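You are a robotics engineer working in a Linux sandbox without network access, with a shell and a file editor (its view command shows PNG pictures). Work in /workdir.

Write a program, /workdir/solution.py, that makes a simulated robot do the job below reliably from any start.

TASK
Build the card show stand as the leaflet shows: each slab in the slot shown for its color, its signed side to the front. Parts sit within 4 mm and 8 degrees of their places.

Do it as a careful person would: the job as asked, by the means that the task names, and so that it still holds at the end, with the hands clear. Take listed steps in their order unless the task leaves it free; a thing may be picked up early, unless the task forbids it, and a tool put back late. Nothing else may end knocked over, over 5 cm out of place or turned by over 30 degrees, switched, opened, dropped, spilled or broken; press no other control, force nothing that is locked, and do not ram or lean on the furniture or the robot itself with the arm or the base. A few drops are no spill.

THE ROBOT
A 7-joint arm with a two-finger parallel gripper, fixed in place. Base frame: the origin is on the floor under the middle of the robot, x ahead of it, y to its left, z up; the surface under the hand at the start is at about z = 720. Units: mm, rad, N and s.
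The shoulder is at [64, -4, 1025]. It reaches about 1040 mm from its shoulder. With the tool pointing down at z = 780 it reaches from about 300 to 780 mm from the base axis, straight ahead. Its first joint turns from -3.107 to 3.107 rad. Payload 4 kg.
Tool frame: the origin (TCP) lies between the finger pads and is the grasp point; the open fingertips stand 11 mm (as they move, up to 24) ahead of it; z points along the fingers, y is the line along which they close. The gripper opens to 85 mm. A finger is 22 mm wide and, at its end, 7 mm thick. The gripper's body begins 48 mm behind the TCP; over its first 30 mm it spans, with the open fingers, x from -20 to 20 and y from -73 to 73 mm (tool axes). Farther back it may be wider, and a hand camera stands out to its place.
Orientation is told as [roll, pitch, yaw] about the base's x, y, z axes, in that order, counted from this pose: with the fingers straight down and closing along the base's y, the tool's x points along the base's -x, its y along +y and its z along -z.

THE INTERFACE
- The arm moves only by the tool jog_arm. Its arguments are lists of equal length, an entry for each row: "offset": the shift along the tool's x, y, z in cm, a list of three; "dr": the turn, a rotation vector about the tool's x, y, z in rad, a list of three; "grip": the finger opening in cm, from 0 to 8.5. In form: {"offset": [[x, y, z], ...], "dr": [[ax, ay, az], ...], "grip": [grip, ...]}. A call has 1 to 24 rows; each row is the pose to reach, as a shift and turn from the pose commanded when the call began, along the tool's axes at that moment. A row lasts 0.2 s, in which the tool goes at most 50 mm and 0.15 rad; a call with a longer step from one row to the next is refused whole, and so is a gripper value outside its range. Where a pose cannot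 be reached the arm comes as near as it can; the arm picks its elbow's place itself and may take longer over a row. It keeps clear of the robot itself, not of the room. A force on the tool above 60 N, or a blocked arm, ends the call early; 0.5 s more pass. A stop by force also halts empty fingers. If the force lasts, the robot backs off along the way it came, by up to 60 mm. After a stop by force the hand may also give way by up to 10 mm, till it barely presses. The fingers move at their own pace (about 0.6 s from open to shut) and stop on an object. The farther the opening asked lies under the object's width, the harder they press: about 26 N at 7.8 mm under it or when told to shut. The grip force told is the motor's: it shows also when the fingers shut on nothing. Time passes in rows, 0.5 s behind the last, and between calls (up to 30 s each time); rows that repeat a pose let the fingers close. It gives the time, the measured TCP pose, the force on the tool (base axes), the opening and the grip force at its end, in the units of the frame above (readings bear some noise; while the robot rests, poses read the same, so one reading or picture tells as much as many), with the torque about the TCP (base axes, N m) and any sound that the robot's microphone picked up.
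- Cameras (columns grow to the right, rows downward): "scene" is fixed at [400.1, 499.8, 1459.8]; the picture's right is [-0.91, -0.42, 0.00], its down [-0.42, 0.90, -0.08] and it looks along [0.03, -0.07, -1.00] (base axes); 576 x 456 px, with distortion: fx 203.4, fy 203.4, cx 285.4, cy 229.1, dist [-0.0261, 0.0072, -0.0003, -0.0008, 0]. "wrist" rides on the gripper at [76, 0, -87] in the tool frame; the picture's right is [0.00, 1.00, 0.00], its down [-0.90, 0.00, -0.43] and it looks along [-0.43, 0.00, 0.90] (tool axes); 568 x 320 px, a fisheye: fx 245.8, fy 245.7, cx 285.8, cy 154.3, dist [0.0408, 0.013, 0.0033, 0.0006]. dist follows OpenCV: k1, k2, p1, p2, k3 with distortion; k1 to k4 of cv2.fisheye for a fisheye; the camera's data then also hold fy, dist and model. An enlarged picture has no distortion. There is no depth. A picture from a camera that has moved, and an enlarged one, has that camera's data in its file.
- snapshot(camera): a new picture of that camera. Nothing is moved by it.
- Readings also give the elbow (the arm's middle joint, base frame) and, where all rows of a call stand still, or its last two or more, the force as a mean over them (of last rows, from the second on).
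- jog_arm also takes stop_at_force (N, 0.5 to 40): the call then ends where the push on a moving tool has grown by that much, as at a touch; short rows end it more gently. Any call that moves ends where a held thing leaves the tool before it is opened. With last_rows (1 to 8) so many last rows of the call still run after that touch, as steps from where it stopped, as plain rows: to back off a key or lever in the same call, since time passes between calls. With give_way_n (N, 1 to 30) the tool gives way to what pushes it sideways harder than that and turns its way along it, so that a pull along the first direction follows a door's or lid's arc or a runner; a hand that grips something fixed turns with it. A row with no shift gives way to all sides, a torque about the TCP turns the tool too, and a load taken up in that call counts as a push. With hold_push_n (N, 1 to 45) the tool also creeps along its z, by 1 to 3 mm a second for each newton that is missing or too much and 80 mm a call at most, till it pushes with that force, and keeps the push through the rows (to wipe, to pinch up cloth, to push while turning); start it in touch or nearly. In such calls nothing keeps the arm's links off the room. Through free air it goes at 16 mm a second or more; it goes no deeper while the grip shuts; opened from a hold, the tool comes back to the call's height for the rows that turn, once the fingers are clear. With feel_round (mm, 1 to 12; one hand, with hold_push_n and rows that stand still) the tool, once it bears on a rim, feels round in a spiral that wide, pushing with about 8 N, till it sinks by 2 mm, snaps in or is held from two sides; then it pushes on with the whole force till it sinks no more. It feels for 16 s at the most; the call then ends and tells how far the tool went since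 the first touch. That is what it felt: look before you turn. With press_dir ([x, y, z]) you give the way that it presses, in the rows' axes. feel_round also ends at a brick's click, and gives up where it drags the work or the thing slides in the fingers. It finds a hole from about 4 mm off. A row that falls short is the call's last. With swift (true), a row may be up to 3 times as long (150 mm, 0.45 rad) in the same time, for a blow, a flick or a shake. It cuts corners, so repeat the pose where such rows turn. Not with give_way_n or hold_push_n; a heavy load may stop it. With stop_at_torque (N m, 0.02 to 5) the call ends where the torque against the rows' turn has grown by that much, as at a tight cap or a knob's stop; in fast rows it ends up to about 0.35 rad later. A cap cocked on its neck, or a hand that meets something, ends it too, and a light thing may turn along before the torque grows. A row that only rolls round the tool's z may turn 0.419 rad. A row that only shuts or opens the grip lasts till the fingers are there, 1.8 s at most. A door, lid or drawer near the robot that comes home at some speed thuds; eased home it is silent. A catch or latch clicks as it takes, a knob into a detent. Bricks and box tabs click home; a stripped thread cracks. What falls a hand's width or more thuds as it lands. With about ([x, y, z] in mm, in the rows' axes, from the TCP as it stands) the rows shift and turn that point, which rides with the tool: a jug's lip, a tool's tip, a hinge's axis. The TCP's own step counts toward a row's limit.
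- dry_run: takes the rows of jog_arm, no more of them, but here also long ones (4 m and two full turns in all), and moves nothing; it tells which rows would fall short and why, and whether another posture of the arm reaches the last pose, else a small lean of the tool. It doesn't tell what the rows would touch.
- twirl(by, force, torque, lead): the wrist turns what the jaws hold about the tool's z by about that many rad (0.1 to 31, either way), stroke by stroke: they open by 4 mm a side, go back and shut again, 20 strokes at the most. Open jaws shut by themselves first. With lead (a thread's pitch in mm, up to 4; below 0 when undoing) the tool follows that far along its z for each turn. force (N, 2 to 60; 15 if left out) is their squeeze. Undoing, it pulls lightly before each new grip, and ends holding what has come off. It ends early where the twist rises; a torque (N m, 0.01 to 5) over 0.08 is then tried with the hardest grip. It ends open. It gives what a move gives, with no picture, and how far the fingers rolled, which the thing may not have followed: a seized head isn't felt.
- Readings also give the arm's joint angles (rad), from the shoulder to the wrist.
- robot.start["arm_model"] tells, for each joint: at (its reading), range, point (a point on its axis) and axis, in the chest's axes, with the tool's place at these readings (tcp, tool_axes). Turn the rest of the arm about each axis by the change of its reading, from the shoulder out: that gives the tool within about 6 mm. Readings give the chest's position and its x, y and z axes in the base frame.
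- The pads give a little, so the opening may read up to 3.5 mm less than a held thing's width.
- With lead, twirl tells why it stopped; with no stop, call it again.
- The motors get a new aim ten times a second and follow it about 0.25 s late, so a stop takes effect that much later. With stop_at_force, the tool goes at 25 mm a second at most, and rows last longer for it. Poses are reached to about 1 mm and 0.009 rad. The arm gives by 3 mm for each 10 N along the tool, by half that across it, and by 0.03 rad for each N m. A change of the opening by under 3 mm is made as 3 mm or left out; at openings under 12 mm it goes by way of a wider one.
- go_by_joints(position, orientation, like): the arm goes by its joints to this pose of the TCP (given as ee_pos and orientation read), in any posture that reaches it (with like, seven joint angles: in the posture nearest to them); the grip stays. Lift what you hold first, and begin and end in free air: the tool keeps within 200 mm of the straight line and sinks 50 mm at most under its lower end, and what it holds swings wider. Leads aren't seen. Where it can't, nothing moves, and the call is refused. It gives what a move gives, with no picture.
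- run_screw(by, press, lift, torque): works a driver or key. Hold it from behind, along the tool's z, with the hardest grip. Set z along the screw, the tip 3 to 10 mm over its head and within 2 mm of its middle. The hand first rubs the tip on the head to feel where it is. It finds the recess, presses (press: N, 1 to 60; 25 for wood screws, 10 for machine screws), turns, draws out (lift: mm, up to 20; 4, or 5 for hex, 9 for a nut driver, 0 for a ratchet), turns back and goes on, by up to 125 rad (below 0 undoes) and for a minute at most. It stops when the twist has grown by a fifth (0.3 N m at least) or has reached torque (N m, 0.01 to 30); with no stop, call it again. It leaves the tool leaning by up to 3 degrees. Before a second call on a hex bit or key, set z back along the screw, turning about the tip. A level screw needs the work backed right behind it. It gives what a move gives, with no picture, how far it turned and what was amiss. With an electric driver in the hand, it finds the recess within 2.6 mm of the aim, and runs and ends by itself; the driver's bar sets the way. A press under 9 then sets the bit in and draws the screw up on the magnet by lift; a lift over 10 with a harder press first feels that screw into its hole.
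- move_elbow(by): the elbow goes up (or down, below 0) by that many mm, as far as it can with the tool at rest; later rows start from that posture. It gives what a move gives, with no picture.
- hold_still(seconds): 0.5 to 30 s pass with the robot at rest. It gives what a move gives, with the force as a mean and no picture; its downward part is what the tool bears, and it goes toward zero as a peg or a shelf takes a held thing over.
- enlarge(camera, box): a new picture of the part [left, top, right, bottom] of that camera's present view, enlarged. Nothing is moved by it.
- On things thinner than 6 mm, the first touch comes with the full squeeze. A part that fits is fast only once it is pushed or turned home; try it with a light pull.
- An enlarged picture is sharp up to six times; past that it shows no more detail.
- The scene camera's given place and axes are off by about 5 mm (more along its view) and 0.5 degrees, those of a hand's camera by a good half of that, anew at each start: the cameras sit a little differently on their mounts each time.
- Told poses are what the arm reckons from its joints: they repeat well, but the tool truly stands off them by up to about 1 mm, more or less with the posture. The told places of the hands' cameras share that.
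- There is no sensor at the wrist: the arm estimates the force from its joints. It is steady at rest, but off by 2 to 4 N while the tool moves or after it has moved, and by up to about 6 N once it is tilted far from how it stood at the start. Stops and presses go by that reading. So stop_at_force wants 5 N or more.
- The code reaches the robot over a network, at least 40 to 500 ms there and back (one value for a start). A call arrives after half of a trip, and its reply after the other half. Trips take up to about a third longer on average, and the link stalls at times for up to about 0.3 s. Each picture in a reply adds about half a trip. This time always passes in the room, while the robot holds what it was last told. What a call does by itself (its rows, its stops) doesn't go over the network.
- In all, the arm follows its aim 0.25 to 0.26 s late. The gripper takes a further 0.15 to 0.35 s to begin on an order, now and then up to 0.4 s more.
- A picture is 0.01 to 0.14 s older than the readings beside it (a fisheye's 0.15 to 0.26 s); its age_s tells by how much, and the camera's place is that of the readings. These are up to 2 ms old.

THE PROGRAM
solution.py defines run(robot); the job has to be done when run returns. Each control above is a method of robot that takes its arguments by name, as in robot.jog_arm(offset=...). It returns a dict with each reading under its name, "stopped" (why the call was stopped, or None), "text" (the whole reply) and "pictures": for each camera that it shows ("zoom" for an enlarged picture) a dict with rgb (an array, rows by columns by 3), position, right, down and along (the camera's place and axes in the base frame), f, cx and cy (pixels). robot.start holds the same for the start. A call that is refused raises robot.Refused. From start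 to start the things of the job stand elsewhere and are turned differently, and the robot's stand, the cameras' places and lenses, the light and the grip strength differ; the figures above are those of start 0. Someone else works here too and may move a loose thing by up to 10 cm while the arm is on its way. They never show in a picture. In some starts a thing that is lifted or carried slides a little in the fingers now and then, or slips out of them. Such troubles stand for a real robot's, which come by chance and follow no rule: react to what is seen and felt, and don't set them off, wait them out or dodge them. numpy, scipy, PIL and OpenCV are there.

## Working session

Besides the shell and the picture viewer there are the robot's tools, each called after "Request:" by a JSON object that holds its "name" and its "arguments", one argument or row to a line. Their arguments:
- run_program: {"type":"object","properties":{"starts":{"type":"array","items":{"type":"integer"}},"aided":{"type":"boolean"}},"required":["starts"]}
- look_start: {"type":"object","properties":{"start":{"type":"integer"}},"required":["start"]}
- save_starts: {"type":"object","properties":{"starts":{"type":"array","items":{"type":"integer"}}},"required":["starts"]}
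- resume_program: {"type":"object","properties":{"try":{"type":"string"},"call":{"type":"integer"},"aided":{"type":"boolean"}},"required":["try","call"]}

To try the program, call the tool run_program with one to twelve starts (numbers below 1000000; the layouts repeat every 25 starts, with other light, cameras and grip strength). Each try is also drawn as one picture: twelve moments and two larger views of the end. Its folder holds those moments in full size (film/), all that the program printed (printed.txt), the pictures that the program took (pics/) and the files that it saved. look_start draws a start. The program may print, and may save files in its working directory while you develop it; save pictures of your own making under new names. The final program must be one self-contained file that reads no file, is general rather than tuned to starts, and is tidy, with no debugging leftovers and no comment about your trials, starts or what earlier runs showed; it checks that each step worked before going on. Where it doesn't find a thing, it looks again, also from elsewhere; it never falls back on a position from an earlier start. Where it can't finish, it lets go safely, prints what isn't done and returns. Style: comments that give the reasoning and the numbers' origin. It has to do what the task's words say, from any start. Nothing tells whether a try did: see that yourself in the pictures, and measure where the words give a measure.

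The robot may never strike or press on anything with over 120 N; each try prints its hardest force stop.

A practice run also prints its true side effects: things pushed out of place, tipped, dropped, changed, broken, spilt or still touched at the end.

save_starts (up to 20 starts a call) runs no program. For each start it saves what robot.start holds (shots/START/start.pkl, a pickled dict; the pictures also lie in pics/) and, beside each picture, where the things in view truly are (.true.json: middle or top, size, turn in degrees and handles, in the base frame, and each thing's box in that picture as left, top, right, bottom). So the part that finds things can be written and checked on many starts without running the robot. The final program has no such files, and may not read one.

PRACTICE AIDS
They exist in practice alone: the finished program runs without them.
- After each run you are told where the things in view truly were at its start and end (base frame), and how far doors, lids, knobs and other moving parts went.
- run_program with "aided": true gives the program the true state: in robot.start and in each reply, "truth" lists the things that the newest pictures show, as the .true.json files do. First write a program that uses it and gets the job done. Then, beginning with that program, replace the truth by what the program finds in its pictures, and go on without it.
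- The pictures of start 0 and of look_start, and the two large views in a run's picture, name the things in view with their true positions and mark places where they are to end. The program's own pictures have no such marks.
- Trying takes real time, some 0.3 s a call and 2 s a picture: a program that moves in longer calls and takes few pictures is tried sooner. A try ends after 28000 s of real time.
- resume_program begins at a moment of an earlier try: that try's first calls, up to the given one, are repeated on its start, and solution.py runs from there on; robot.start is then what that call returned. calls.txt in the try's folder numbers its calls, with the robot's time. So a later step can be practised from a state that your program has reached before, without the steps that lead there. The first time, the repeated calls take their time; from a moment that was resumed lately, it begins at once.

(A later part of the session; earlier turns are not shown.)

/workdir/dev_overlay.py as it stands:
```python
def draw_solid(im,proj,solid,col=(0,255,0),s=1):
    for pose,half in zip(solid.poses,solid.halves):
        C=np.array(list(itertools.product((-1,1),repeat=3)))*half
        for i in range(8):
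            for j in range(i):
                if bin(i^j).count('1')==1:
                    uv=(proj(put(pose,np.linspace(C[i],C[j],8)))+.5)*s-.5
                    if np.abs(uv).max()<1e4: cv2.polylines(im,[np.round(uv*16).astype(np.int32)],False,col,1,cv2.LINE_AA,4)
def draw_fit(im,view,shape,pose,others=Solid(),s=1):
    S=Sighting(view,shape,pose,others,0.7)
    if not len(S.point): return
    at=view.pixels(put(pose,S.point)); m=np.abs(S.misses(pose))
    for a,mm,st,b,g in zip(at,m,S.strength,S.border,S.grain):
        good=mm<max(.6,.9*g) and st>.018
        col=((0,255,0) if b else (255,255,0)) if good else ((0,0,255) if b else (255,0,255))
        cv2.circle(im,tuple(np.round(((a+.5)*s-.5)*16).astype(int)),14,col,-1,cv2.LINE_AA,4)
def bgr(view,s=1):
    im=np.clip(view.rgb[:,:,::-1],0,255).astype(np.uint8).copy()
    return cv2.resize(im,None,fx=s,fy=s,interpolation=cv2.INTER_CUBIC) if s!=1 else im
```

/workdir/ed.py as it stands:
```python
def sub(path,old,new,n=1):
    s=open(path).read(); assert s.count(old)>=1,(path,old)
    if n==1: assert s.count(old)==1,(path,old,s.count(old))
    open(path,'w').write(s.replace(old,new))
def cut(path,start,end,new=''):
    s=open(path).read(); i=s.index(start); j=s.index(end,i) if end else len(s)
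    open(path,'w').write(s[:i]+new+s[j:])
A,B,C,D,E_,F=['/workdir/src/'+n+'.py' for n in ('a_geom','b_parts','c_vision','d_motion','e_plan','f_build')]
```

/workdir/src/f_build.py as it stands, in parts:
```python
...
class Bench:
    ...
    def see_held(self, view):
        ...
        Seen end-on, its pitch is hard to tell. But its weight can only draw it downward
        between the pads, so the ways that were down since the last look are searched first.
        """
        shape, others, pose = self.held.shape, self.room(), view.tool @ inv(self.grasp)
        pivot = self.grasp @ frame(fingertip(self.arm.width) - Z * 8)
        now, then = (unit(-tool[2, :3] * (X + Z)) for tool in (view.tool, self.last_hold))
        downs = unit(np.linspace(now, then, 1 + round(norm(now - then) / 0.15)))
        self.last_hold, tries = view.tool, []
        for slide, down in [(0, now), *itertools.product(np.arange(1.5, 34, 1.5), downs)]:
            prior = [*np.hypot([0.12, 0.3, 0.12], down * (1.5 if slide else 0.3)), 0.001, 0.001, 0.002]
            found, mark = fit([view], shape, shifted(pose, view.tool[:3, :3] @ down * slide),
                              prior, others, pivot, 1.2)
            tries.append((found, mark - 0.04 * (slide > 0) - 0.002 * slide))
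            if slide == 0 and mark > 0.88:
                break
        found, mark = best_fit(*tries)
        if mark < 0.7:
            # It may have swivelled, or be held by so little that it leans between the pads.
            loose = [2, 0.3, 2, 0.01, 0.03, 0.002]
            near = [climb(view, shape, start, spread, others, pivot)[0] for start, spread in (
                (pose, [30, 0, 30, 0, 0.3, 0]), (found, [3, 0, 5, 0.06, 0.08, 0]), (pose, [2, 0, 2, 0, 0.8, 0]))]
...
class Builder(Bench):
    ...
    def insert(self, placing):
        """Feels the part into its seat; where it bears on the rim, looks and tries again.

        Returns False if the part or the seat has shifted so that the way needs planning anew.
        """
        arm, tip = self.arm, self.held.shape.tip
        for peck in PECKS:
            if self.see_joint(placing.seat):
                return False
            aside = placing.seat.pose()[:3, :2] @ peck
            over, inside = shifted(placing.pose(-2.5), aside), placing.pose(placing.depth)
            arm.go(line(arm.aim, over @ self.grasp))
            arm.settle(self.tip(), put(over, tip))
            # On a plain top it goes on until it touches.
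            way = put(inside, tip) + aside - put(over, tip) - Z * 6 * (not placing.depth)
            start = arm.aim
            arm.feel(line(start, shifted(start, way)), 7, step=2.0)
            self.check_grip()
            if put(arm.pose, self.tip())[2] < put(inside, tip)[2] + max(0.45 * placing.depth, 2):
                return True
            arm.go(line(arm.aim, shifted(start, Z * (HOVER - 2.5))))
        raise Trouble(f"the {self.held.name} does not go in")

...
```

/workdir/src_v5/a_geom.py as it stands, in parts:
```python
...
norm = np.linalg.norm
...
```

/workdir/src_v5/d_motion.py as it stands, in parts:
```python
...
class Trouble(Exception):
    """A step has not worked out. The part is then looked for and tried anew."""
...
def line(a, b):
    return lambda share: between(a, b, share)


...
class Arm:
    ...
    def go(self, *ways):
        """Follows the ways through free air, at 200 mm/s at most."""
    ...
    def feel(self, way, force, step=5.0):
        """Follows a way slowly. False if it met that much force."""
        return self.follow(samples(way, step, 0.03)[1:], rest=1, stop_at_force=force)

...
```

View /workdir/pics/m.jpg

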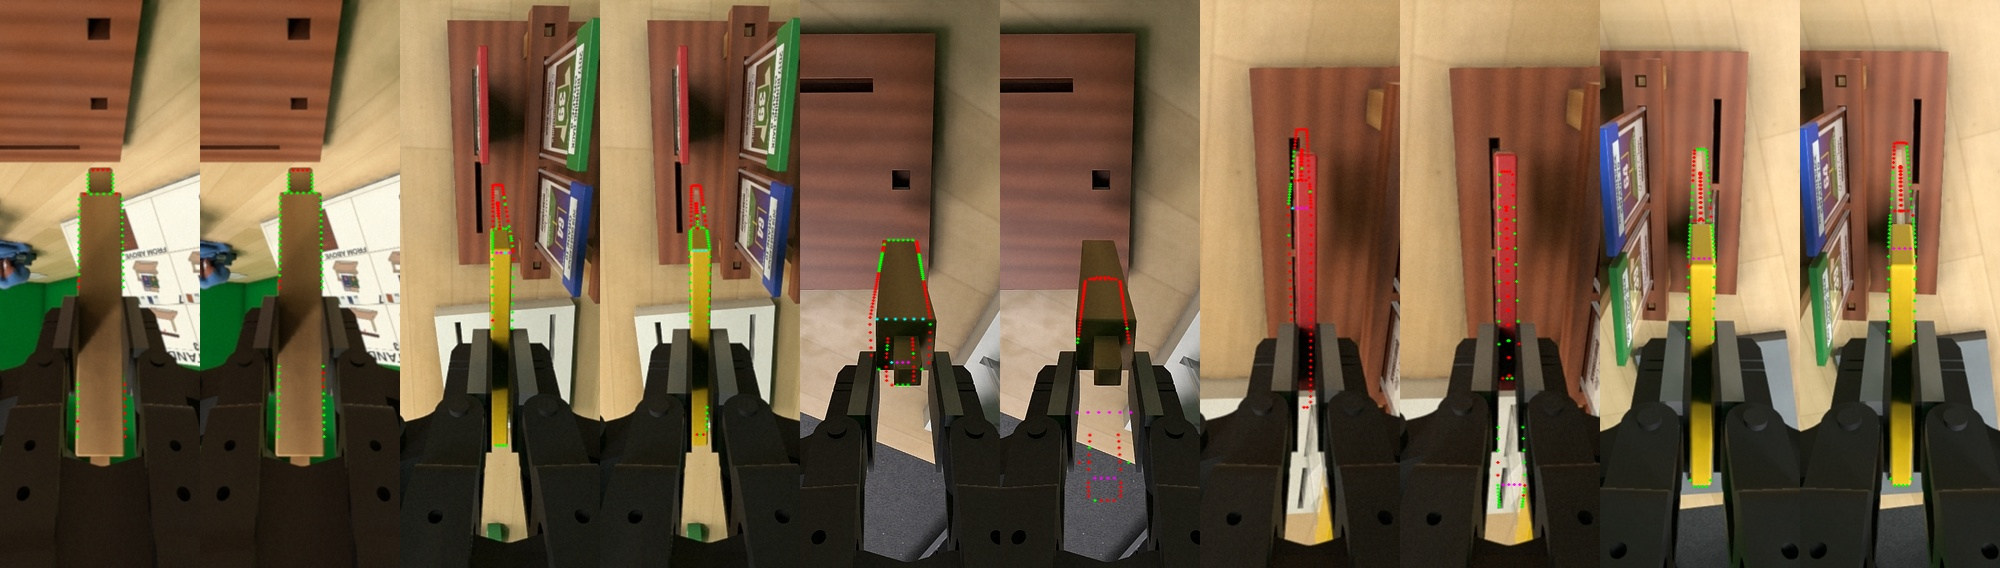

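```bash
cd /workdir && f(){ awk -v a=$2 -v b=$3 '{n=substr($2,2)+0} n>=a && n<=b' runs/$1/trace.txt | sed 's/array//g' | cut -c1-170; echo; }; f 022_start60 600 620; f 025_start84 733 752; f 025_start80 72 110; f 025_start82 512 565
```

```text
 1208 #600 pick yellow slab w 6.4 at [ -0.   0. 100.] tool z [ 0.  0. -1.] q [626.01   1.17  -0.97  -0.01]  cpu 15
 1218 #604 see_joint held [  0.2  -0.2 -28. ] [0 0 1] stand [ 0.2  0.5 -0.5] [ 0 -1  0] sye:0.90 bwa:0.91 cpu 1
 1221 #607 see_joint held [0.1 0.1 0.1] [0 0 1] stand [-0.3 -0.4 -0.1] [-1  0 -1] sye:0.89 bwa:0.95 cpu 0
 1227 #609 carry to stand roll 0.04/0.09 depth 15.0 down 1.00 q [462.2    0.87   1.87  -0.02] j [0.24 0.88 1.99]  cpu 2
 1227 #610 see_joint held [-0.  -0.2 -0. ] [-1  0  1] stand [0.3 0.4 0.4] [ 0 -1  0] sye:0.90 bwa:0.96 cpu 0
 1236 #615 insert True off [-0.2 -0.1 -0.4] F [-1.   0.7  0. ]   cpu 0
 1241 #619 see_built yellow slab [ 0.3  1.5 -0.1] [ 49  -3 -13] sye:1.00 cpu 0
 1241 #620   can_go False would fall short: row 16, 17, 18, 19 (row 16: joint 6, 7 at its end (1 is at the shoulder); short by 1.0 mm and 0.576 rad; another posture of th

 1333 #736 see_joint held [ -0.   -0.  -10.4] [0 0 1] stand [ 0.8  0.3 -0.2] [ 1 -2  0] sye:0.87 bwa:0.92 cpu 1
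 1336 #739 see_joint held [-0.   0.1  0. ] [1 0 1] stand [-0.4  0.3 -0.1] [ 1  0 -1] sye:0.85 bwa:0.93 cpu 1
 1341 #741 carry to stand roll 0.08/0.17 depth 14.9 down 1.00 q [441.15   0.77  -1.74   0.02] j [ 0.43  0.79 -1.49]  cpu 3
 1341 #742 see_joint held [ 0.2 -0.1  0. ] [ 0 -1 -1] stand [-0.2 -0.5  0.5] [ 0 -1  1] sye:0.81 bwa:0.96 cpu 1
 1348 #747   cut short stopped in row 9: the force on the tool changed by as much a F [-1.4  1.   2.4] w 6.4 [ 1.1 -0.2 -3.6] [ 6 13  0] []
 1348 #747 insert True off [0.4 1.2 5.2] F [-1.4  1.   2.4] stopped in row 9: th  cpu 1
 1353 #751 see_built yellow slab [-0.4  0.3  0. ] [-2  5  0] sye:1.00 cpu 0

  128 #76 TROUBLE in see_joint the left tall post is not in the hand as it was poa:0.45 w 19.9 F [0.9, 0.4, -0.9] 
  133 #78 TROUBLE in carry the left tall post can't be put in as it is held poa:0.45 w 19.9 F [0.0, 0.6, -0.2] 
  148 #85   cut short stopped in row 3: the force on the tool changed by as much a F [0.6 0.6 0.8] w 19.9 [   0.4   -0.8 -117.4] [ 7  0 -2] []
  150 #86 set_down at [524.6 359.2 888.2]  cpu 0
  170 #106 check_parts lost: left tall post  cpu 2
  170 #106 find_standing lost:   cpu 5
  170 #106 survey rat:648,80,734/138/0 fot:212,567,730/137/0 lep:536,349,800/48/0 rip:192,676,799/48/0 tor:167,518,752/137/0 lep:280,594,767/48/0 rip:235,635,766/47/0 mir

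 1004 #512 TROUBLE in deliver injected drop sre:1.00 w 6.4 F [2.0, 0.2, 0.7] 
 1010 #517 see_joint held [-58.6  -0.9  20.8] [ -4 594   2] stand [ 0.  -0.7 -0.3] [ 0 -3 -3] sre:0.78 bwa:0.89 cpu 1
 1015 #520 see_joint held [ 0.  -0.1 -0.4] [-1  0  1] stand [ 0.4  0.2 -0.1] [0 3 2] sre:0.95 bwa:0.89 cpu 0
 1019 #522   cut short stopped in row 6: the force on the tool changed by as much a F [2.6 1.2 1.9] w 6.4 [-10.5   2.5 -10.6] [ -1 -15   0] []
 1023 #526 see_joint held [ 0.   0.1 -0.4] [1 0 0] stand [0.  0.  0.2] [0 0 2] sre:1.00 bwa:0.91 cpu 0
 1027 #528   cut short stopped in row 6: the force on the tool changed by as much a F [ 1.1 -0.1  0. ] w 6.4 [ -8.1   1.5 -10.6] [ -3 -17  -2] []
 1031 #532 see_joint held [-0.1  0.1 -0.1] [ 1  0 -1] stand [-0.1 -0.2 -0.1] [1 0 0] sre:1.00 bwa:0.92 cpu 0
 1035 #534   cut short stopped in row 3: the force on the tool changed by as much a F [-1.5 -0.1 -1.6] w 6.4 [-13.9   2.2 -19.9] [ 0 -1  3] []
 1038 #538 see_joint held [-0.1  0.1 -0. ] [ 1  0 -1] stand [0.1 0.4 0.1] [0 0 0] sre:0.93 bwa:0.92 cpu 0
 1043 #540   cut short stopped in row 6: the force on the tool changed by as much a F [1.3 0.6 1. ] w 6.4 [-9.   1.5 -9.7] [ 1 -5  1] []
 1044 #541 TROUBLE in carry the red slab keeps shifting sre:0.93 bwa:0.92 w 6.4 F [-0.5, 0.5, -0.6] 
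 1053 #546 see_joint held [-0.  0. -0.] [0 0 0] stand [ 0. -0. -0.] [0 0 0] sre:0.97 tpa:1.00 cpu 0
 1059 #548 carry to rack! roll 0.00/0.00 depth 22.0 down 0.75 q [585.     0.84   1.41   0.92] j [-0.33  1.    1.3 ]  cpu 0
 1059 #549 see_joint held [-0.1 -0.1  0.1] [-1  0  1] stand [ 0. -0. -0.] [0 0 0] sre:0.96 tpa:1.00 cpu 0
 1068 #554 insert True off [0.2 0.8 3.2] F [ 0.1 -2.3  8.8]   cpu 0
 1075 #557   plan red slab open 26 [ 0.  0. 65.] [([-0.01, -0.02, 28.  ])] down 1.00 cpu 9
 1088 #561 TROUBLE in see_loose the red slab is not where it was sre:0.48 w 26.8 F [-0.8, 0.0, 0.2] 
```

```bash
cd /workdir && python3 - <<'E'
from ed import *
sub(F,"np.arange(1.5, 34, 1.5)","np.arange(1.5, 30, 1.5)")
sub(F,"            tries.append((found, mark - 0.04 * (slide > 0) - 0.002 * slide))","            tries.append((found, mark - 0.04 * (slide > 0) - 0.002 * slide - 0.06 * norm(down - now)))")
sub(F,'''            arm.go(line(arm.aim, over @ self.grasp))
''','''            if not arm.feel(line(arm.aim, over @ self.grasp), 12):
                raise Trouble(f"the {self.held.name} touches too early")
''')
E
grep -h "TROUBLE" runs/02[25]*/trace.txt runs/01[89]*/trace.txt | grep -v "injected" | sed -E 's/^ *[0-9]+ #[0-9]+ //; s/ w [0-9.]+ F.*//' | sed -E 's/(left|right|top|middle|tall|short|red|blue|green|yellow|orange|purple) //g; s/ [a-z]{3}:([01]\.[0-9])[0-9]/ \1/g' | sort | uniq -c | sort -rn | head -50; python3 t49.py 0 > o1.txt & python3 t49.py 1 > o2.txt; wait; sort o1.txt o2.txt | grep -v start82
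```

```text
     16 TROUBLE in survey a move was cut (out of reach) 1.0 0.9 1.0 1.0 1.0 1.0 0.9 0.9 1.0 1.0
      8 TROUBLE in pick the rail could not be gripped where it was 
      7 TROUBLE in pick the post is hemmed in 
      7 TROUBLE in pick no grasp on the slab serves 
      6 TROUBLE in survey a move was cut (out of reach) 1.0
      6 TROUBLE in survey a move was cut (out of reach) 0.8 1.0 0.7 1.0 0.9 0.8
      5 TROUBLE in recover a move was cut (out of reach) 1.0
      4 TROUBLE in survey a move was cut (out of reach) 0.8 1.0 0.8 0.9 1.0 0.8
      4 TROUBLE in see_joint the rail is not in the hand as it was 0.5
      4 TROUBLE in pick a pose is out of reach 
      3 TROUBLE in calibrate the base is not where it was 1.0
      2 TROUBLE in pick the slab could not be gripped where it was 
      2 TROUBLE in find_fallen a move was cut (out of reach) 1.0 0.9 1.0 1.0 1.0 1.0 0.9 0.9 1.0 1.0
      2 TROUBLE in carry the slab keeps shifting 1.0 0.9
      2 TROUBLE in carry go_by_joints was refused (it found no way there; nothing moved) 1.0
      1 TROUBLE in survey go_by_joints was refused (it found no way there; nothing moved) 
      1 TROUBLE in survey a move was cut (out of reach) 0.5
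      1 TROUBLE in survey a move was cut (out of reach) 0.3
      1 TROUBLE in see_loose the slab is not where it was 0.5
      1 TROUBLE in see_loose the slab is not where it was 0.4
      1 TROUBLE in see_loose the slab is not where it was 0.3
      1 TROUBLE in see_loose the rail is not where it was 0.4
      1 TROUBLE in see_loose the post is not where it was 0.0
      1 TROUBLE in see_joint the stand is not where it was 0.8 0.5
      1 TROUBLE in see_joint the stand is not where it was 0.8 0.4
      1 TROUBLE in see_joint the post is not in the hand as it was 0.4
      1 TROUBLE in recover the part slipped out of the fingers 1.0
      1 TROUBLE in recover the part slipped out of the fingers 0.9
      1 TROUBLE in read_labels a move was cut (out of reach) 0.2 0.7
      1 TROUBLE in pick the slab has shifted 1.0
      1 TROUBLE in pick the post could not be gripped where it was 
      1 TROUBLE in pick the part slipped out of the fingers 1.0
      1 TROUBLE in pick the part slipped out of the fingers 0.9
      1 TROUBLE in pick the fingers missed the slab 0.8
      1 TROUBLE in pick go_by_joints was refused (it found no way there; nothing moved) 
      1 TROUBLE in pick a move was cut (out of reach) 1.0
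      1 TROUBLE in pick a move was cut (out of reach) 0.8 1.0 0.8 0.9 1.0 0.8
      1 TROUBLE in pick a move was cut (out of reach) 0.8 1.0 0.7 1.0 0.9 0.8
      1 TROUBLE in pick a move was cut (out of reach) 
      1 TROUBLE in insert the slab does not go in 0.9 0.8
      1 TROUBLE in find_fallen go_by_joints was refused (it found no way there; nothing moved) 1.0 0.9 1.0 1.0 1.0 0.9 0.9 0.9 1.0 1.0
      1 TROUBLE in find_fallen go_by_joints was refused (it found no way there; nothing moved) 1.0 0.9 1.0 1.0 1.0 0.9 0.9 0.9 1.0 0.9
      1 TROUBLE in find_fallen a pose is out of reach 1.0 0.8 1.0 1.0 0.8 0.9 0.9 0.9 1.0 0.9
      1 TROUBLE in find_fallen a pose is out of reach 0.7 1.0 1.0 0.9 0.9 0.0 0.9 1.0 0.9 0.9
      1 TROUBLE in find_fallen a move was cut (out of reach) 1.0 0.9 1.0 1.0 1.0 0.9 0.9 0.9 1.0 1.0
      1 TROUBLE in find_fallen a move was cut (out of reach) 1.0 0.9 1.0 1.0 0.9 0.9 0.9 1.0 1.0 0.6
      1 TROUBLE in find_fallen a move was cut (out of reach) 0.9 0.9 1.0 1.0 1.0 0.9 0.9 0.9 1.0 0.9
      1 TROUBLE in find_fallen a move was cut (out of reach) 0.9 0.7 0.9 1.0 1.0 0.9 0.9 1.0 1.0 1.0
      1 TROUBLE in deliver the slab is not in its place 0.3
      1 TROUBLE in deliver the part slipped out of the fingers 1.0
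022_start57/state_297 post before 5.8 after 6.0 tilt err 0.1 
022_start57/state_300 post before 6.4 after 3.3 tilt err 0.2 
022_start57/state_303 post before 3.4 after 3.4 tilt err 0.2 
022_start57/state_448 slab before 7.3 after 0.9 tilt err 0.2 
022_start57/state_454 slab before 5.8 after 0.5 tilt err 0.0 
022_start57/state_460 slab before 7.4 after 1.1 tilt err 0.3 
022_start57/state_598 slab before 3.4 after 3.2 tilt err 0.3 
022_start57/state_601 slab before 3.0 after 3.0 tilt err 0.3 
022_start58/state_136 rail before 4.5 after 0.8 tilt err 0.3 
022_start60/state_603 slab before 26.7 after 2.2 tilt err 0.4 
025_start77/state_736 rail before 5.5 after 0.1 tilt err 0.0 
025_start77/state_781 slab before 13.6 after 1.5 tilt err 0.2 
025_start80/state_075 post before 30.6 after 30.6 tilt err 1.7 TROUBLE
025_start80/state_139 post before 17.9 after 0.6 tilt err 0.4 
025_start84/state_481 slab before 11.4 after 0.8 tilt err 0.1 
025_start84/state_735 slab before 13.6 after 4.6 tilt err 0.7 
025_start84/state_738 slab before 4.9 after 4.9 tilt err 0.3 
025_start84/state_741 slab before 5.3 after 5.5 tilt err 0.4 
322
339
```

```bash
cd /workdir; ls; ls src; wc -l src/*.py; cat mk.sh; cat build.py; cat dev_drop.py
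```

```text
Z0.pkl
bench.sh
build.py
cal0.npy
cal0.py
cal1.py
cam.py
dev_drop.py
dev_extra.py
dev_log.py
dev_overlay.py
dev_resume.py
dev_trace.py
dev_x.py
drops.pkl
drops.py
ed.py
h0.py
h1.py
h2.py
held.pkl
hunt_dev.py
hunts.pkl
lib.py
meas.py
mk.sh
mkres.py
montage.py
mot.py
o1.txt
o2.txt
old_hunt.py
pics
prof
runs
shots
solution.py
src
src_v1
src_v2
src_v3
src_v4
src_v5
start0
t1.py
t10.py
t11.py
t12.py
t13.py
t14.py
t15.py
t16.py
t17.py
t18.py
t19.py
t2.py
t20.py
t21.py
t22.py
t23.py
t24.py
t25.py
t26.py
t27.py
t28.py
t29.py
t3.py
t30.py
t31.py
t32.py
t33.py
t34.py
t35.py
t36.py
t37.py
t38.py
t39.py
t4.py
t40.py
t41.py
t42.py
t43.py
t44.py
t45.py
t46.py
t47.py
t48.py
t49.py
t5.py
t6.py
t7.py
t8.py
t9.py
truthsum.py
x1.py
a_geom.py
b_parts.py
c_vision.py
d_motion.py
e_plan.py
f_build.py
   224 src/a_geom.py
   208 src/b_parts.py
   590 src/c_vision.py
   298 src/d_motion.py
   354 src/e_plan.py
   747 src/f_build.py
  2421 total
python3 build.py dev_overlay.py dev_log.py dev_trace.py "$@"
import sys,glob
parts=sorted(glob.glob('/workdir/src/*.py'))
s=''.join(open(p).read() for p in parts)
for extra in sys.argv[1:]: s+='\n\n'+open(extra).read()
open('/workdir/solution.py','w').write(s)
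compile(s,'solution.py','exec'); print(len(s.splitlines()),'lines')
_carry=Builder.carry
def carry(self):
    if not hasattr(self,'rng'):
        self.rng=np.random.default_rng(int(abs(self.arm.robot.start['pictures']['wrist']['position'][0])*10)+int(abs(self.arm.robot.start['pictures']['scene']['position'][1])*1000))
        self.todrop={self.parts[self.rng.integers(0,6)],self.parts[self.rng.integers(6,12)]}
    part=self.held; arm=self.arm
    if part not in self.todrop: return _carry(self)
    self.todrop.remove(part); placing=self.best_placing()
    ways=route(arm.aim,placing.pose(-HOVER)@self.grasp,hand(arm.width)+self.load(),self.tip(),self.room(),arm.joints)
    poses=[pose for way in ways if stride(way(0),way(1),0.02,1e-4)>1 for pose in samples(way,40.0,0.14,eased=True)[1:]]
    k=int(self.rng.integers(1,len(poses)-1))
    if k>12: arm.follow(poses[:k-10],rest=0); poses=poses[k-10:]; k=10
    P=poses[:k+1]+[poses[k]]*4; steps=inv(arm.aim)@np.array(P); w=(arm.width+8)/10
    arm.read(arm.robot.jog_arm(offset=(steps[:,:3,3]/10).tolist(),dr=[turn_of(s).tolist() for s in steps],grip=[0]*(k-1)+[min(w,8.5)]*(len(P)-k+1)))
    arm.aim=arm.pose
    _say('DROP',part.name,np.round(put(poses[k],self.tip())),loud=True)
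    arm.grip(0)
    raise Trouble("injected drop")
Builder.carry=carry
```

```bash
cd /workdir; cat src/a_geom.py src/b_parts.py
```

```text
"""Builds the card show stand from its kit, in the order of the leaflet.

Every part is a small box model. The models are laid over the cameras' pictures
to find the parts, to see how they sit in the fingers and to check them once they
are in place; the same boxes tell whether a grasp or a path is clear.
Units are mm, rad and N. A pose is a 4 x 4 matrix.
"""
import collections
import functools
import itertools
import re

import cv2
import numpy as np
from scipy.ndimage import gaussian_filter1d, map_coordinates
from scipy.spatial.transform import Rotation

# ----------------------------------------------------------------------------
# Poses
# ----------------------------------------------------------------------------
X, Y, Z = np.eye(3)
inv = np.linalg.inv
norm = np.linalg.norm


def frame(at=(0, 0, 0), turn=(0, 0, 0)):
    """The pose with this origin and this rotation vector."""
    pose = np.eye(4)
    pose[:3, :3] = Rotation.from_rotvec(np.array(turn, float)).as_matrix()
    pose[:3, 3] = at
    return pose


def put(pose, points):
    """Points given in a pose's axes, in its parent's axes."""
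    return np.asarray(points, float) @ pose[:3, :3].T + pose[:3, 3]


def shifted(pose, by):
    return frame(by) @ pose


def turned(pose, turn, about):
    """The pose after a turn about a point, both given in the parent's axes."""
    return frame(about, turn) @ frame(-np.asarray(about, float)) @ pose


def turn_of(pose):
    return Rotation.from_matrix(pose[:3, :3]).as_rotvec()


def heading(vector):
    return np.arctan2(vector[1], vector[0])


def wrap(angle):
    return (angle + np.pi) % (2 * np.pi) - np.pi


def dot(a, b):
    """Along the last axis."""
    return np.einsum("...i,...i->...", a, b)


def unit(vectors):
    return vectors / (np.sqrt(dot(vectors, vectors))[..., None] + 1e-12)


def between(a, b, share):
    """The pose that share of the way from a to b."""
    step = inv(a) @ b
    return a @ frame(step[:3, 3] * share, turn_of(step) * share)


# ----------------------------------------------------------------------------
# Solids made of boxes
# ----------------------------------------------------------------------------
class Solid:
    """A set of boxes, each a pose and three half sizes."""

    def __init__(self, boxes=()):
        self.poses = np.array([b[0] for b in boxes], float).reshape(-1, 4, 4)
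        self.halves = np.array([b[1] for b in boxes], float).reshape(-1, 3)
        self._dots = None

    def at(self, pose):
        moved = Solid(list(zip(pose @ self.poses, self.halves)))
        if self._dots is not None:
            moved._dots = put(pose, self._dots)
        return moved

    def __add__(self, other):
        both = Solid(list(zip(self.poses, self.halves)) + list(zip(other.poses, other.halves)))
        both._dots = np.vstack([self.dots(), other.dots()])
        return both

    def dots(self):
        """Points along all edges: boxes first touch with a corner or an edge."""
        if self._dots is None:
            found = [np.zeros((0, 3))]
            for pose, half in zip(self.poses, self.halves):
                gap = 3.0 if half.min() < 16 else 8.0
                for axis in range(3):
                    count = int(np.ceil(2 * half[axis] / gap)) + 1
                    for signs in itertools.product((-1, 1), repeat=2):
                        line = np.tile(np.insert(signs, axis, 0) * half, (count, 1))
                        line[:, axis] = np.linspace(-half[axis], half[axis], count)
                        found.append(put(pose, line))
            self._dots = np.vstack(found)
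        return self._dots

    def local(self, points):
        """The points in every box's own axes: boxes x points x 3."""
        return (points[None] - self.poses[:, None, :3, 3]) @ self.poses[:, :3, :3]

    def distance(self, points):
        """From each point to the nearest box; below 0 inside."""
        if not len(self.halves) or not len(points):
            return np.full(len(points), np.inf)
        out = np.abs(self.local(points)) - self.halves[:, None]
        return (norm(np.maximum(out, 0), axis=2) + np.minimum(out.max(2), 0)).min(0)

    def near(self, low, high):
        """Those of the boxes that reach into this upright block of space."""
        span = np.einsum("bij,bj->bi", np.abs(self.poses[:, :3, :3]), self.halves)
        middle = self.poses[:, :3, 3]
        keep = np.all((middle + span > low) & (middle - span < high), axis=1)
        return Solid(list(zip(self.poses[keep], self.halves[keep])))

    def gap(self, other, enough=30.0):
        """The clearance between two solids, counted up to `enough`."""
        least = enough
        for a, b in ((self, other), (other, self)):
            if not len(a.halves) or not len(b.halves):
                break
            dots = a.dots()
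            dots = dots[np.all((dots > b.dots().min(0) - enough) & (dots < b.dots().max(0) + enough), 1)]
            if not len(dots):
                continue
            b, dots = b.near(dots.min(0) - enough, dots.max(0) + enough), np.ascontiguousarray(dots.T)
            for pose, half in zip(b.poses, b.halves):
                out = np.abs(pose[:3, :3].T @ (dots - pose[:3, 3:])) - half[:, None]
                most = out.max(0)
                close = most < max(least, 0)
                if close.any():
                    apart = norm(np.maximum(out[:, close], 0), axis=0) + np.minimum(most[close], 0)
                    least = min(least, apart.min())
        return least

    def depth(self, eye, points, grow=0.0):
        """How far the ray from the eye through each point gets, as a share of the way to it."""
        if not len(self.halves) or not len(points):
            return np.full(len(points), np.inf)
        start = self.local(eye[None])
        way = self.local(points) - start + 1e-9
        half = self.halves[:, None] + grow
        a, b = (-half - start) / way, (half - start) / way
        enter, leave = np.minimum(a, b).max(2), np.maximum(a, b).min(2)
        return np.where((enter < leave) & (leave > 0), enter, np.inf).min(0)

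    def hides(self, eye, points, grow=0.0):
        """Which points lie behind a box, seen from the eye."""
        return self.depth(eye, points, grow) < 1


def box(x, y, z):
    """An upright box from three ranges; a single number stands for +- that much."""
    low, high = np.array([(-r, r) if np.isscalar(r) else r for r in (x, y, z)], float).T
    return frame((low + high) / 2), (high - low) / 2


# ----------------------------------------------------------------------------
# The hand
# ----------------------------------------------------------------------------
CAMERA_AT = np.array([76.0, 0.0, -87.0])      # in the tool's axes, as specified
FULL_OPEN = 85.0


def linkage(width):
    """Fingertip z and the (y, z) of a finger's joints at this opening.

    Each finger rides on a parallelogram. Its link lengths give the specified
    outline: tips 11 mm (open) to 24 mm (shut) ahead of the TCP, y up to 73 mm.
    """
    inward = (FULL_OPEN - width) / 2
    forward = np.sqrt(57.5 ** 2 - (37 - inward) ** 2) - 44
    swing = np.arctan2(37, 44) - np.arctan2(37 - inward, 44 + forward)
    knuckle = (30.6 + 31.7 * np.cos(swing - 0.117), -83.5 + 31.7 * np.sin(swing - 0.117))
    outer = (68.2 - inward, forward - 40.0)
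    inner = (50.2 - inward, forward - 33.5)
    return 11.0 + forward, knuckle, outer, inner


def link(a, b, side, half_x, radius):
    """The box round a link from a to b. Its ends are round, so they count half."""
    a, b = np.array([0, side * a[0], a[1]]), np.array([0, side * b[0], b[1]])
    lean = np.arctan2(-(b - a)[1], (b - a)[2])
    return frame((a + b) / 2, X * lean), (half_x, radius, norm(b - a) / 2 + radius / 2)


_hands = {}


def hand(width):
    """The gripper, its camera and the wrist, in the tool's axes."""
    width = int(round(np.clip(width, 0, FULL_OPEN)))
    if width not in _hands:
        tip, knuckle, outer, inner = linkage(width)
        # Measured on side views: palm, body, wrist, the camera with its bracket,
        # the wrist's own camera housing and the plug box on the far side.
        boxes = [box(15, 22, (-66, -48)), box(16, 42, (-96, -66)), box(37, 38, (-150, -96)),
                 box(46, 46, (-330, -150)), box((62, 98), 18, (-116, -80)),
                 box((30, 66), 8, (-127, -100)), box((30, 82), 52, (-190, -130)),
                 box((-55, -30), 19, (-122, -80))]
        for side in (-1, 1):
            pad = sorted((side * width / 2, side * (width / 2 + 7)))
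            back = sorted((side * (width / 2 + 7), side * (width / 2 + 13.5)))
            boxes += [box(11, pad, (tip - 37.5, tip)), box(7.5, back, (tip - 42, tip - 6)),
                      link(inner, outer, side, 13.5, 6), link(outer, knuckle, side, 13.5, 6),
                      link(knuckle, (30.6, -83.5), side, 13.5, 6),
                      link(inner, (13.2, -77.5), side, 19.5, 6)]
        _hands[width] = Solid(boxes)
        _hands[width].dots()
    return _hands[width]


# ----------------------------------------------------------------------------
# The kit. Sizes were measured with the hand camera. In every part x runs along
# the stand, y from its front to its back and z up.
# ----------------------------------------------------------------------------
TABLE = 720.0
BASE_TOP, FOAM_TOP, RACK_TOP = TABLE + 24, TABLE + 20, TABLE + 28
POST_X, SLOT_X, ROW = 103.0, 44.0, 58.0       # holes and slots from the middle; row pitch
TALL, SHORT = 115.0, 50.0                     # posts, from shoulder to shoulder
FOOT, TENON, CHAMFER = 15.0, 18.0, 1.2        # their lower and upper tenons
RAIL_HIGH, SLOT_DEEP, SLAB_HIGH, CAP = 22.0, 15.0, 136.0, 28.0
SLOT, RACK_SLOT, RACK_DEEP = (81.5, 7.5), (84.0, 8.0), 22.0
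RACK_SLOTS = list(itertools.product((-52, 52), (-65, 0, 65)))

# Hues in degrees, with the table's wood balanced to TABLE_RGB, and how far they stray.
TABLE_RGB = np.array([200.0, 172.0, 120.0])
HUES = {"red": (354, 13), "orange": (24, 11), "yellow": (50, 11), "green": (135, 35),
        "blue": (220, 20), "purple": (272, 25), "walnut": (13, 13), "oak": (37, 14)}


class Shape:
    """A kind of part: the room that it takes and the edges that a camera can see."""

    def __init__(self, kind, colour, stands=0.0, depth=0.0, tip=0.0):
        """stands: its z in the kit. depth: of its joint. tip: the z that enters first."""
        self.kind, self.colour = kind, colour
        self.stands, self.depth, self.tip = stands, depth, Z * tip
        self.boxes, self.opaque, self.holes, self.samples = [], [], [], []

    def edge(self, a, b, first, second, gap, radius=0.0, rim=False, faint=0):
        """Samples along an edge; first and second are the normals of its faces.

        faint is 1 for an edge that does not always show, 2 for one of clear plastic.
        """
        count = max(4, int(norm(b - a) / gap))
        margin = min(0.2, 2.5 / norm(b - a))
        number = len(self.samples)
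        for share in np.linspace(margin, 1 - margin, count):
            self.samples.append([*(a + (b - a) * share), *unit(b - a), *first, *second,
                                 radius, rim, faint, number])

    def block(self, x, y, z, gap, radius=0.0, skip=(), faint=0):
        """Adds a box. Edges of the faces in skip, as (axis, sign), adjoin another box."""
        pose, half = box(x, y, z)
        self.boxes.append((pose, half))
        if not faint:
            self.opaque.append((pose, half - 0.3 * radius - 0.15))
        axes = np.eye(3)
        for along in range(3):
            i, j = [k for k in range(3) if k != along]
            for si, sj in itertools.product((-1, 1), repeat=2):
                if (i, si) not in skip and (j, sj) not in skip:
                    middle = pose[:3, 3] + si * half[i] * axes[i] + sj * half[j] * axes[j]
                    reach = half[along] * axes[along]
                    self.edge(middle - reach, middle + reach, si * axes[i], sj * axes[j],
                              gap, radius, faint=faint)
        return self

    def hole(self, x, y, z, size, face=Z, faint=0):
        """Adds a hole, whose rim shows as a step into the dark."""
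        middle = np.array([x, y, z], float)
        self.holes.append((frame(middle), (size[0] / 2, size[1] / 2, RACK_DEEP)))
        for out, along, far, long in ((X, Y, *size), (Y, X, *size[::-1])):
            for sign in (-1, 1):
                side = middle + sign * out * far / 2
                self.edge(side - along * long / 2, side + along * long / 2, face, -sign * out,
                          5.0, rim=True, faint=faint)
        return self

    def done(self):
        table = np.array(self.samples, float)
        self.point, self.tangent, self.first, self.second = np.split(table[:, :12], 4, axis=1)
        self.radius, self.rim, self.faint = table[:, 12], table[:, 13] > 0, table[:, 14] > 0
        self.clear, self.edge_number = table[:, 14] > 1, table[:, 15].astype(int)
        self.solid, self.body = Solid(self.boxes), Solid(self.opaque)
        dots = self.solid.dots()
        self.low, self.high = dots.min(0), dots.max(0)
        self.middle = (self.low + self.high) / 2
        # The first box is the coloured bulk of the part.
        self.core, self.half = self.boxes[0][0][:3, 3], self.boxes[0][1]
        return self


def base_shape():
    """Origin: the middle of its top."""
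    shape = Shape("base", "walnut", BASE_TOP).block(125, 85, (-24, 0), 9, skip=[(2, -1)])
    for side in (-1, 1):
        shape.hole(side * SLOT_X, -ROW, 0, SLOT)
        for y in (0, ROW):
            shape.hole(side * POST_X, y, 0, (12.7, 12.7))
    return shape.done()


def rack_shape():
    """The white block in which the slabs come. Origin: the middle of its top."""
    shape = Shape("tray", "pale", RACK_TOP).block(105, 95, (-28, 0), 9, skip=[(2, -1)])
    for x, y in RACK_SLOTS:
        shape.hole(x, y, 0, RACK_SLOT, faint=1)
    return shape.done()


def foam_shape():
    """The grey block that bears the posts and rails. Origin: the middle of its top."""
    return Shape("tray", "pale", FOAM_TOP).block(128, 95, (-20, 0), 9, skip=[(2, -1)]).done()


def post_shape(length):
    """Origin: the middle of its lower shoulder. A tenon's outline ends at its chamfer."""
    shape = Shape("post", "oak", FOAM_TOP, FOOT, -FOOT).block(10, 10, (0, length), 3, radius=1.0)
    shape.block(4, 4, (length, length + TENON - CHAMFER), 2.5, skip=[(2, -1)])
    return shape.block(6, 6, (CHAMFER - FOOT, 0), 2.5, skip=[(2, 1)]).done()


def rail_shape():
    """Origin: the middle of its underside. The end holes go right through."""
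    shape = Shape("rail", "walnut", FOAM_TOP, TENON).block(119, 15, (0, RAIL_HIGH), 6)
    for side in (-1, 1):
        shape.hole(side * SLOT_X, 0, RAIL_HIGH, SLOT)
        shape.hole(side * POST_X, 0, RAIL_HIGH, (8.8, 8.8))
        shape.hole(side * POST_X, 0, 0, (8.8, 8.8), face=-Z)
    return shape.done()


def slab_shape(colour):
    """Origin: the middle of its foot. A coloured cap, the card, its clear case; signed side -y."""
    shape = Shape("slab", colour, RACK_TOP - RACK_DEEP, SLOT_DEEP)
    shape.block(40, 3.2, (SLAB_HIGH - CAP, SLAB_HIGH), 3, radius=0.8)
    shape.block(31.75, 0.2, (16.5, 105.5), 6, skip=[(2, 1)], faint=1)
    return shape.block(40, 3, (0, SLAB_HIGH - CAP), 8, skip=[(2, 1)], faint=2).done()


def assembly(members):
    """One shape out of the base and what is built on it, each with its pose in the whole."""
    shape = Shape("base", "walnut", BASE_TOP)
    for member, pose in members:
        shape.boxes += [(pose @ p, half) for p, half in member.boxes]
        shape.opaque += [(pose @ p, half) for p, half in member.opaque]
        table = np.array(member.samples, float)
        table[:, :12] = (table[:, :12].reshape(-1, 4, 3) @ pose[:3, :3].T).reshape(-1, 12)
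        table[:, :3] += pose[:3, 3]
        table[:, 15] += len(shape.samples)
        shape.samples += table.tolist()
    return shape.done()


def upright(pose):
    return bool(pose[2, 2] > 0.98)


def spins(count):
    """So many even turns about a part's own z."""
    return [frame(turn=Z * 2 * np.pi * k / count) for k in range(count)]


def symmetries(shape):
    """The turns that leave a part looking the same."""
    return spins({"post": 4, "rail": 2}.get(shape.kind, 1))


class Seat:
    """A place for a part: its pose in the axes of what carries it, and the turns that also do.

    depth is that of its joint, or 0 on a plain top.
    """

    def __init__(self, carrier, place, turns, depth=0.0, cost=0.0):
        self.carrier, self.place, self.turns, self.depth, self.cost = carrier, place, turns, depth, cost

    def pose(self):
        return self.carrier.pose @ self.place


class Part:
    """One thing of the kit, and where it belongs on its carrier."""

    def __init__(self, name, shape, carrier=None, place=(0, 0, 0), needs=()):
        self.name, self.shape, self.needs = name, shape, [carrier, *needs]
        self.seat = Seat(carrier, frame(place), symmetries(shape), shape.depth)
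        self.pose = None          # where it was last seen
        self.built = shape.kind == "base"
        self.side_known = True
        self.attempts = 0

    def solid(self):
        return self.shape.solid.at(self.pose)

    def offset(self, pose=None):
        """The part's pose in the axes of its place in the stand."""
        return inv(self.seat.pose()) @ (self.pose if pose is None else pose)


def kit():
    """The base, and the other parts in the order of the leaflet's steps."""
    base, rail = Part("base", base_shape()), rail_shape()
    parts, rows = [], []
    for size, row, length, y in (("tall", "top", TALL, ROW), ("short", "middle", SHORT, 0)):
        post = post_shape(length)
        parts += [Part(f"{side} {size} post", post, base, (x, y, 0))
                  for side, x in (("left", -POST_X), ("right", POST_X))]
        parts.append(Part(f"{row} rail", rail, base, (0, y, length), parts[-2:]))
        rows.append((parts[-1], 0, RAIL_HIGH))
    # The leaflet's colour key, from the back row to the front row, left to right.
    key = (("orange", "purple"), ("green", "blue"), ("red", "yellow"))
    for colours, (carrier, y, top) in zip(key, rows + [(base, -ROW, 0)]):
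        parts += [Part(f"{colour} slab", slab_shape(colour), carrier, (x, y, top - SLOT_DEEP))
                  for colour, x in zip(colours, (-SLOT_X, SLOT_X))]
    return base, parts
```

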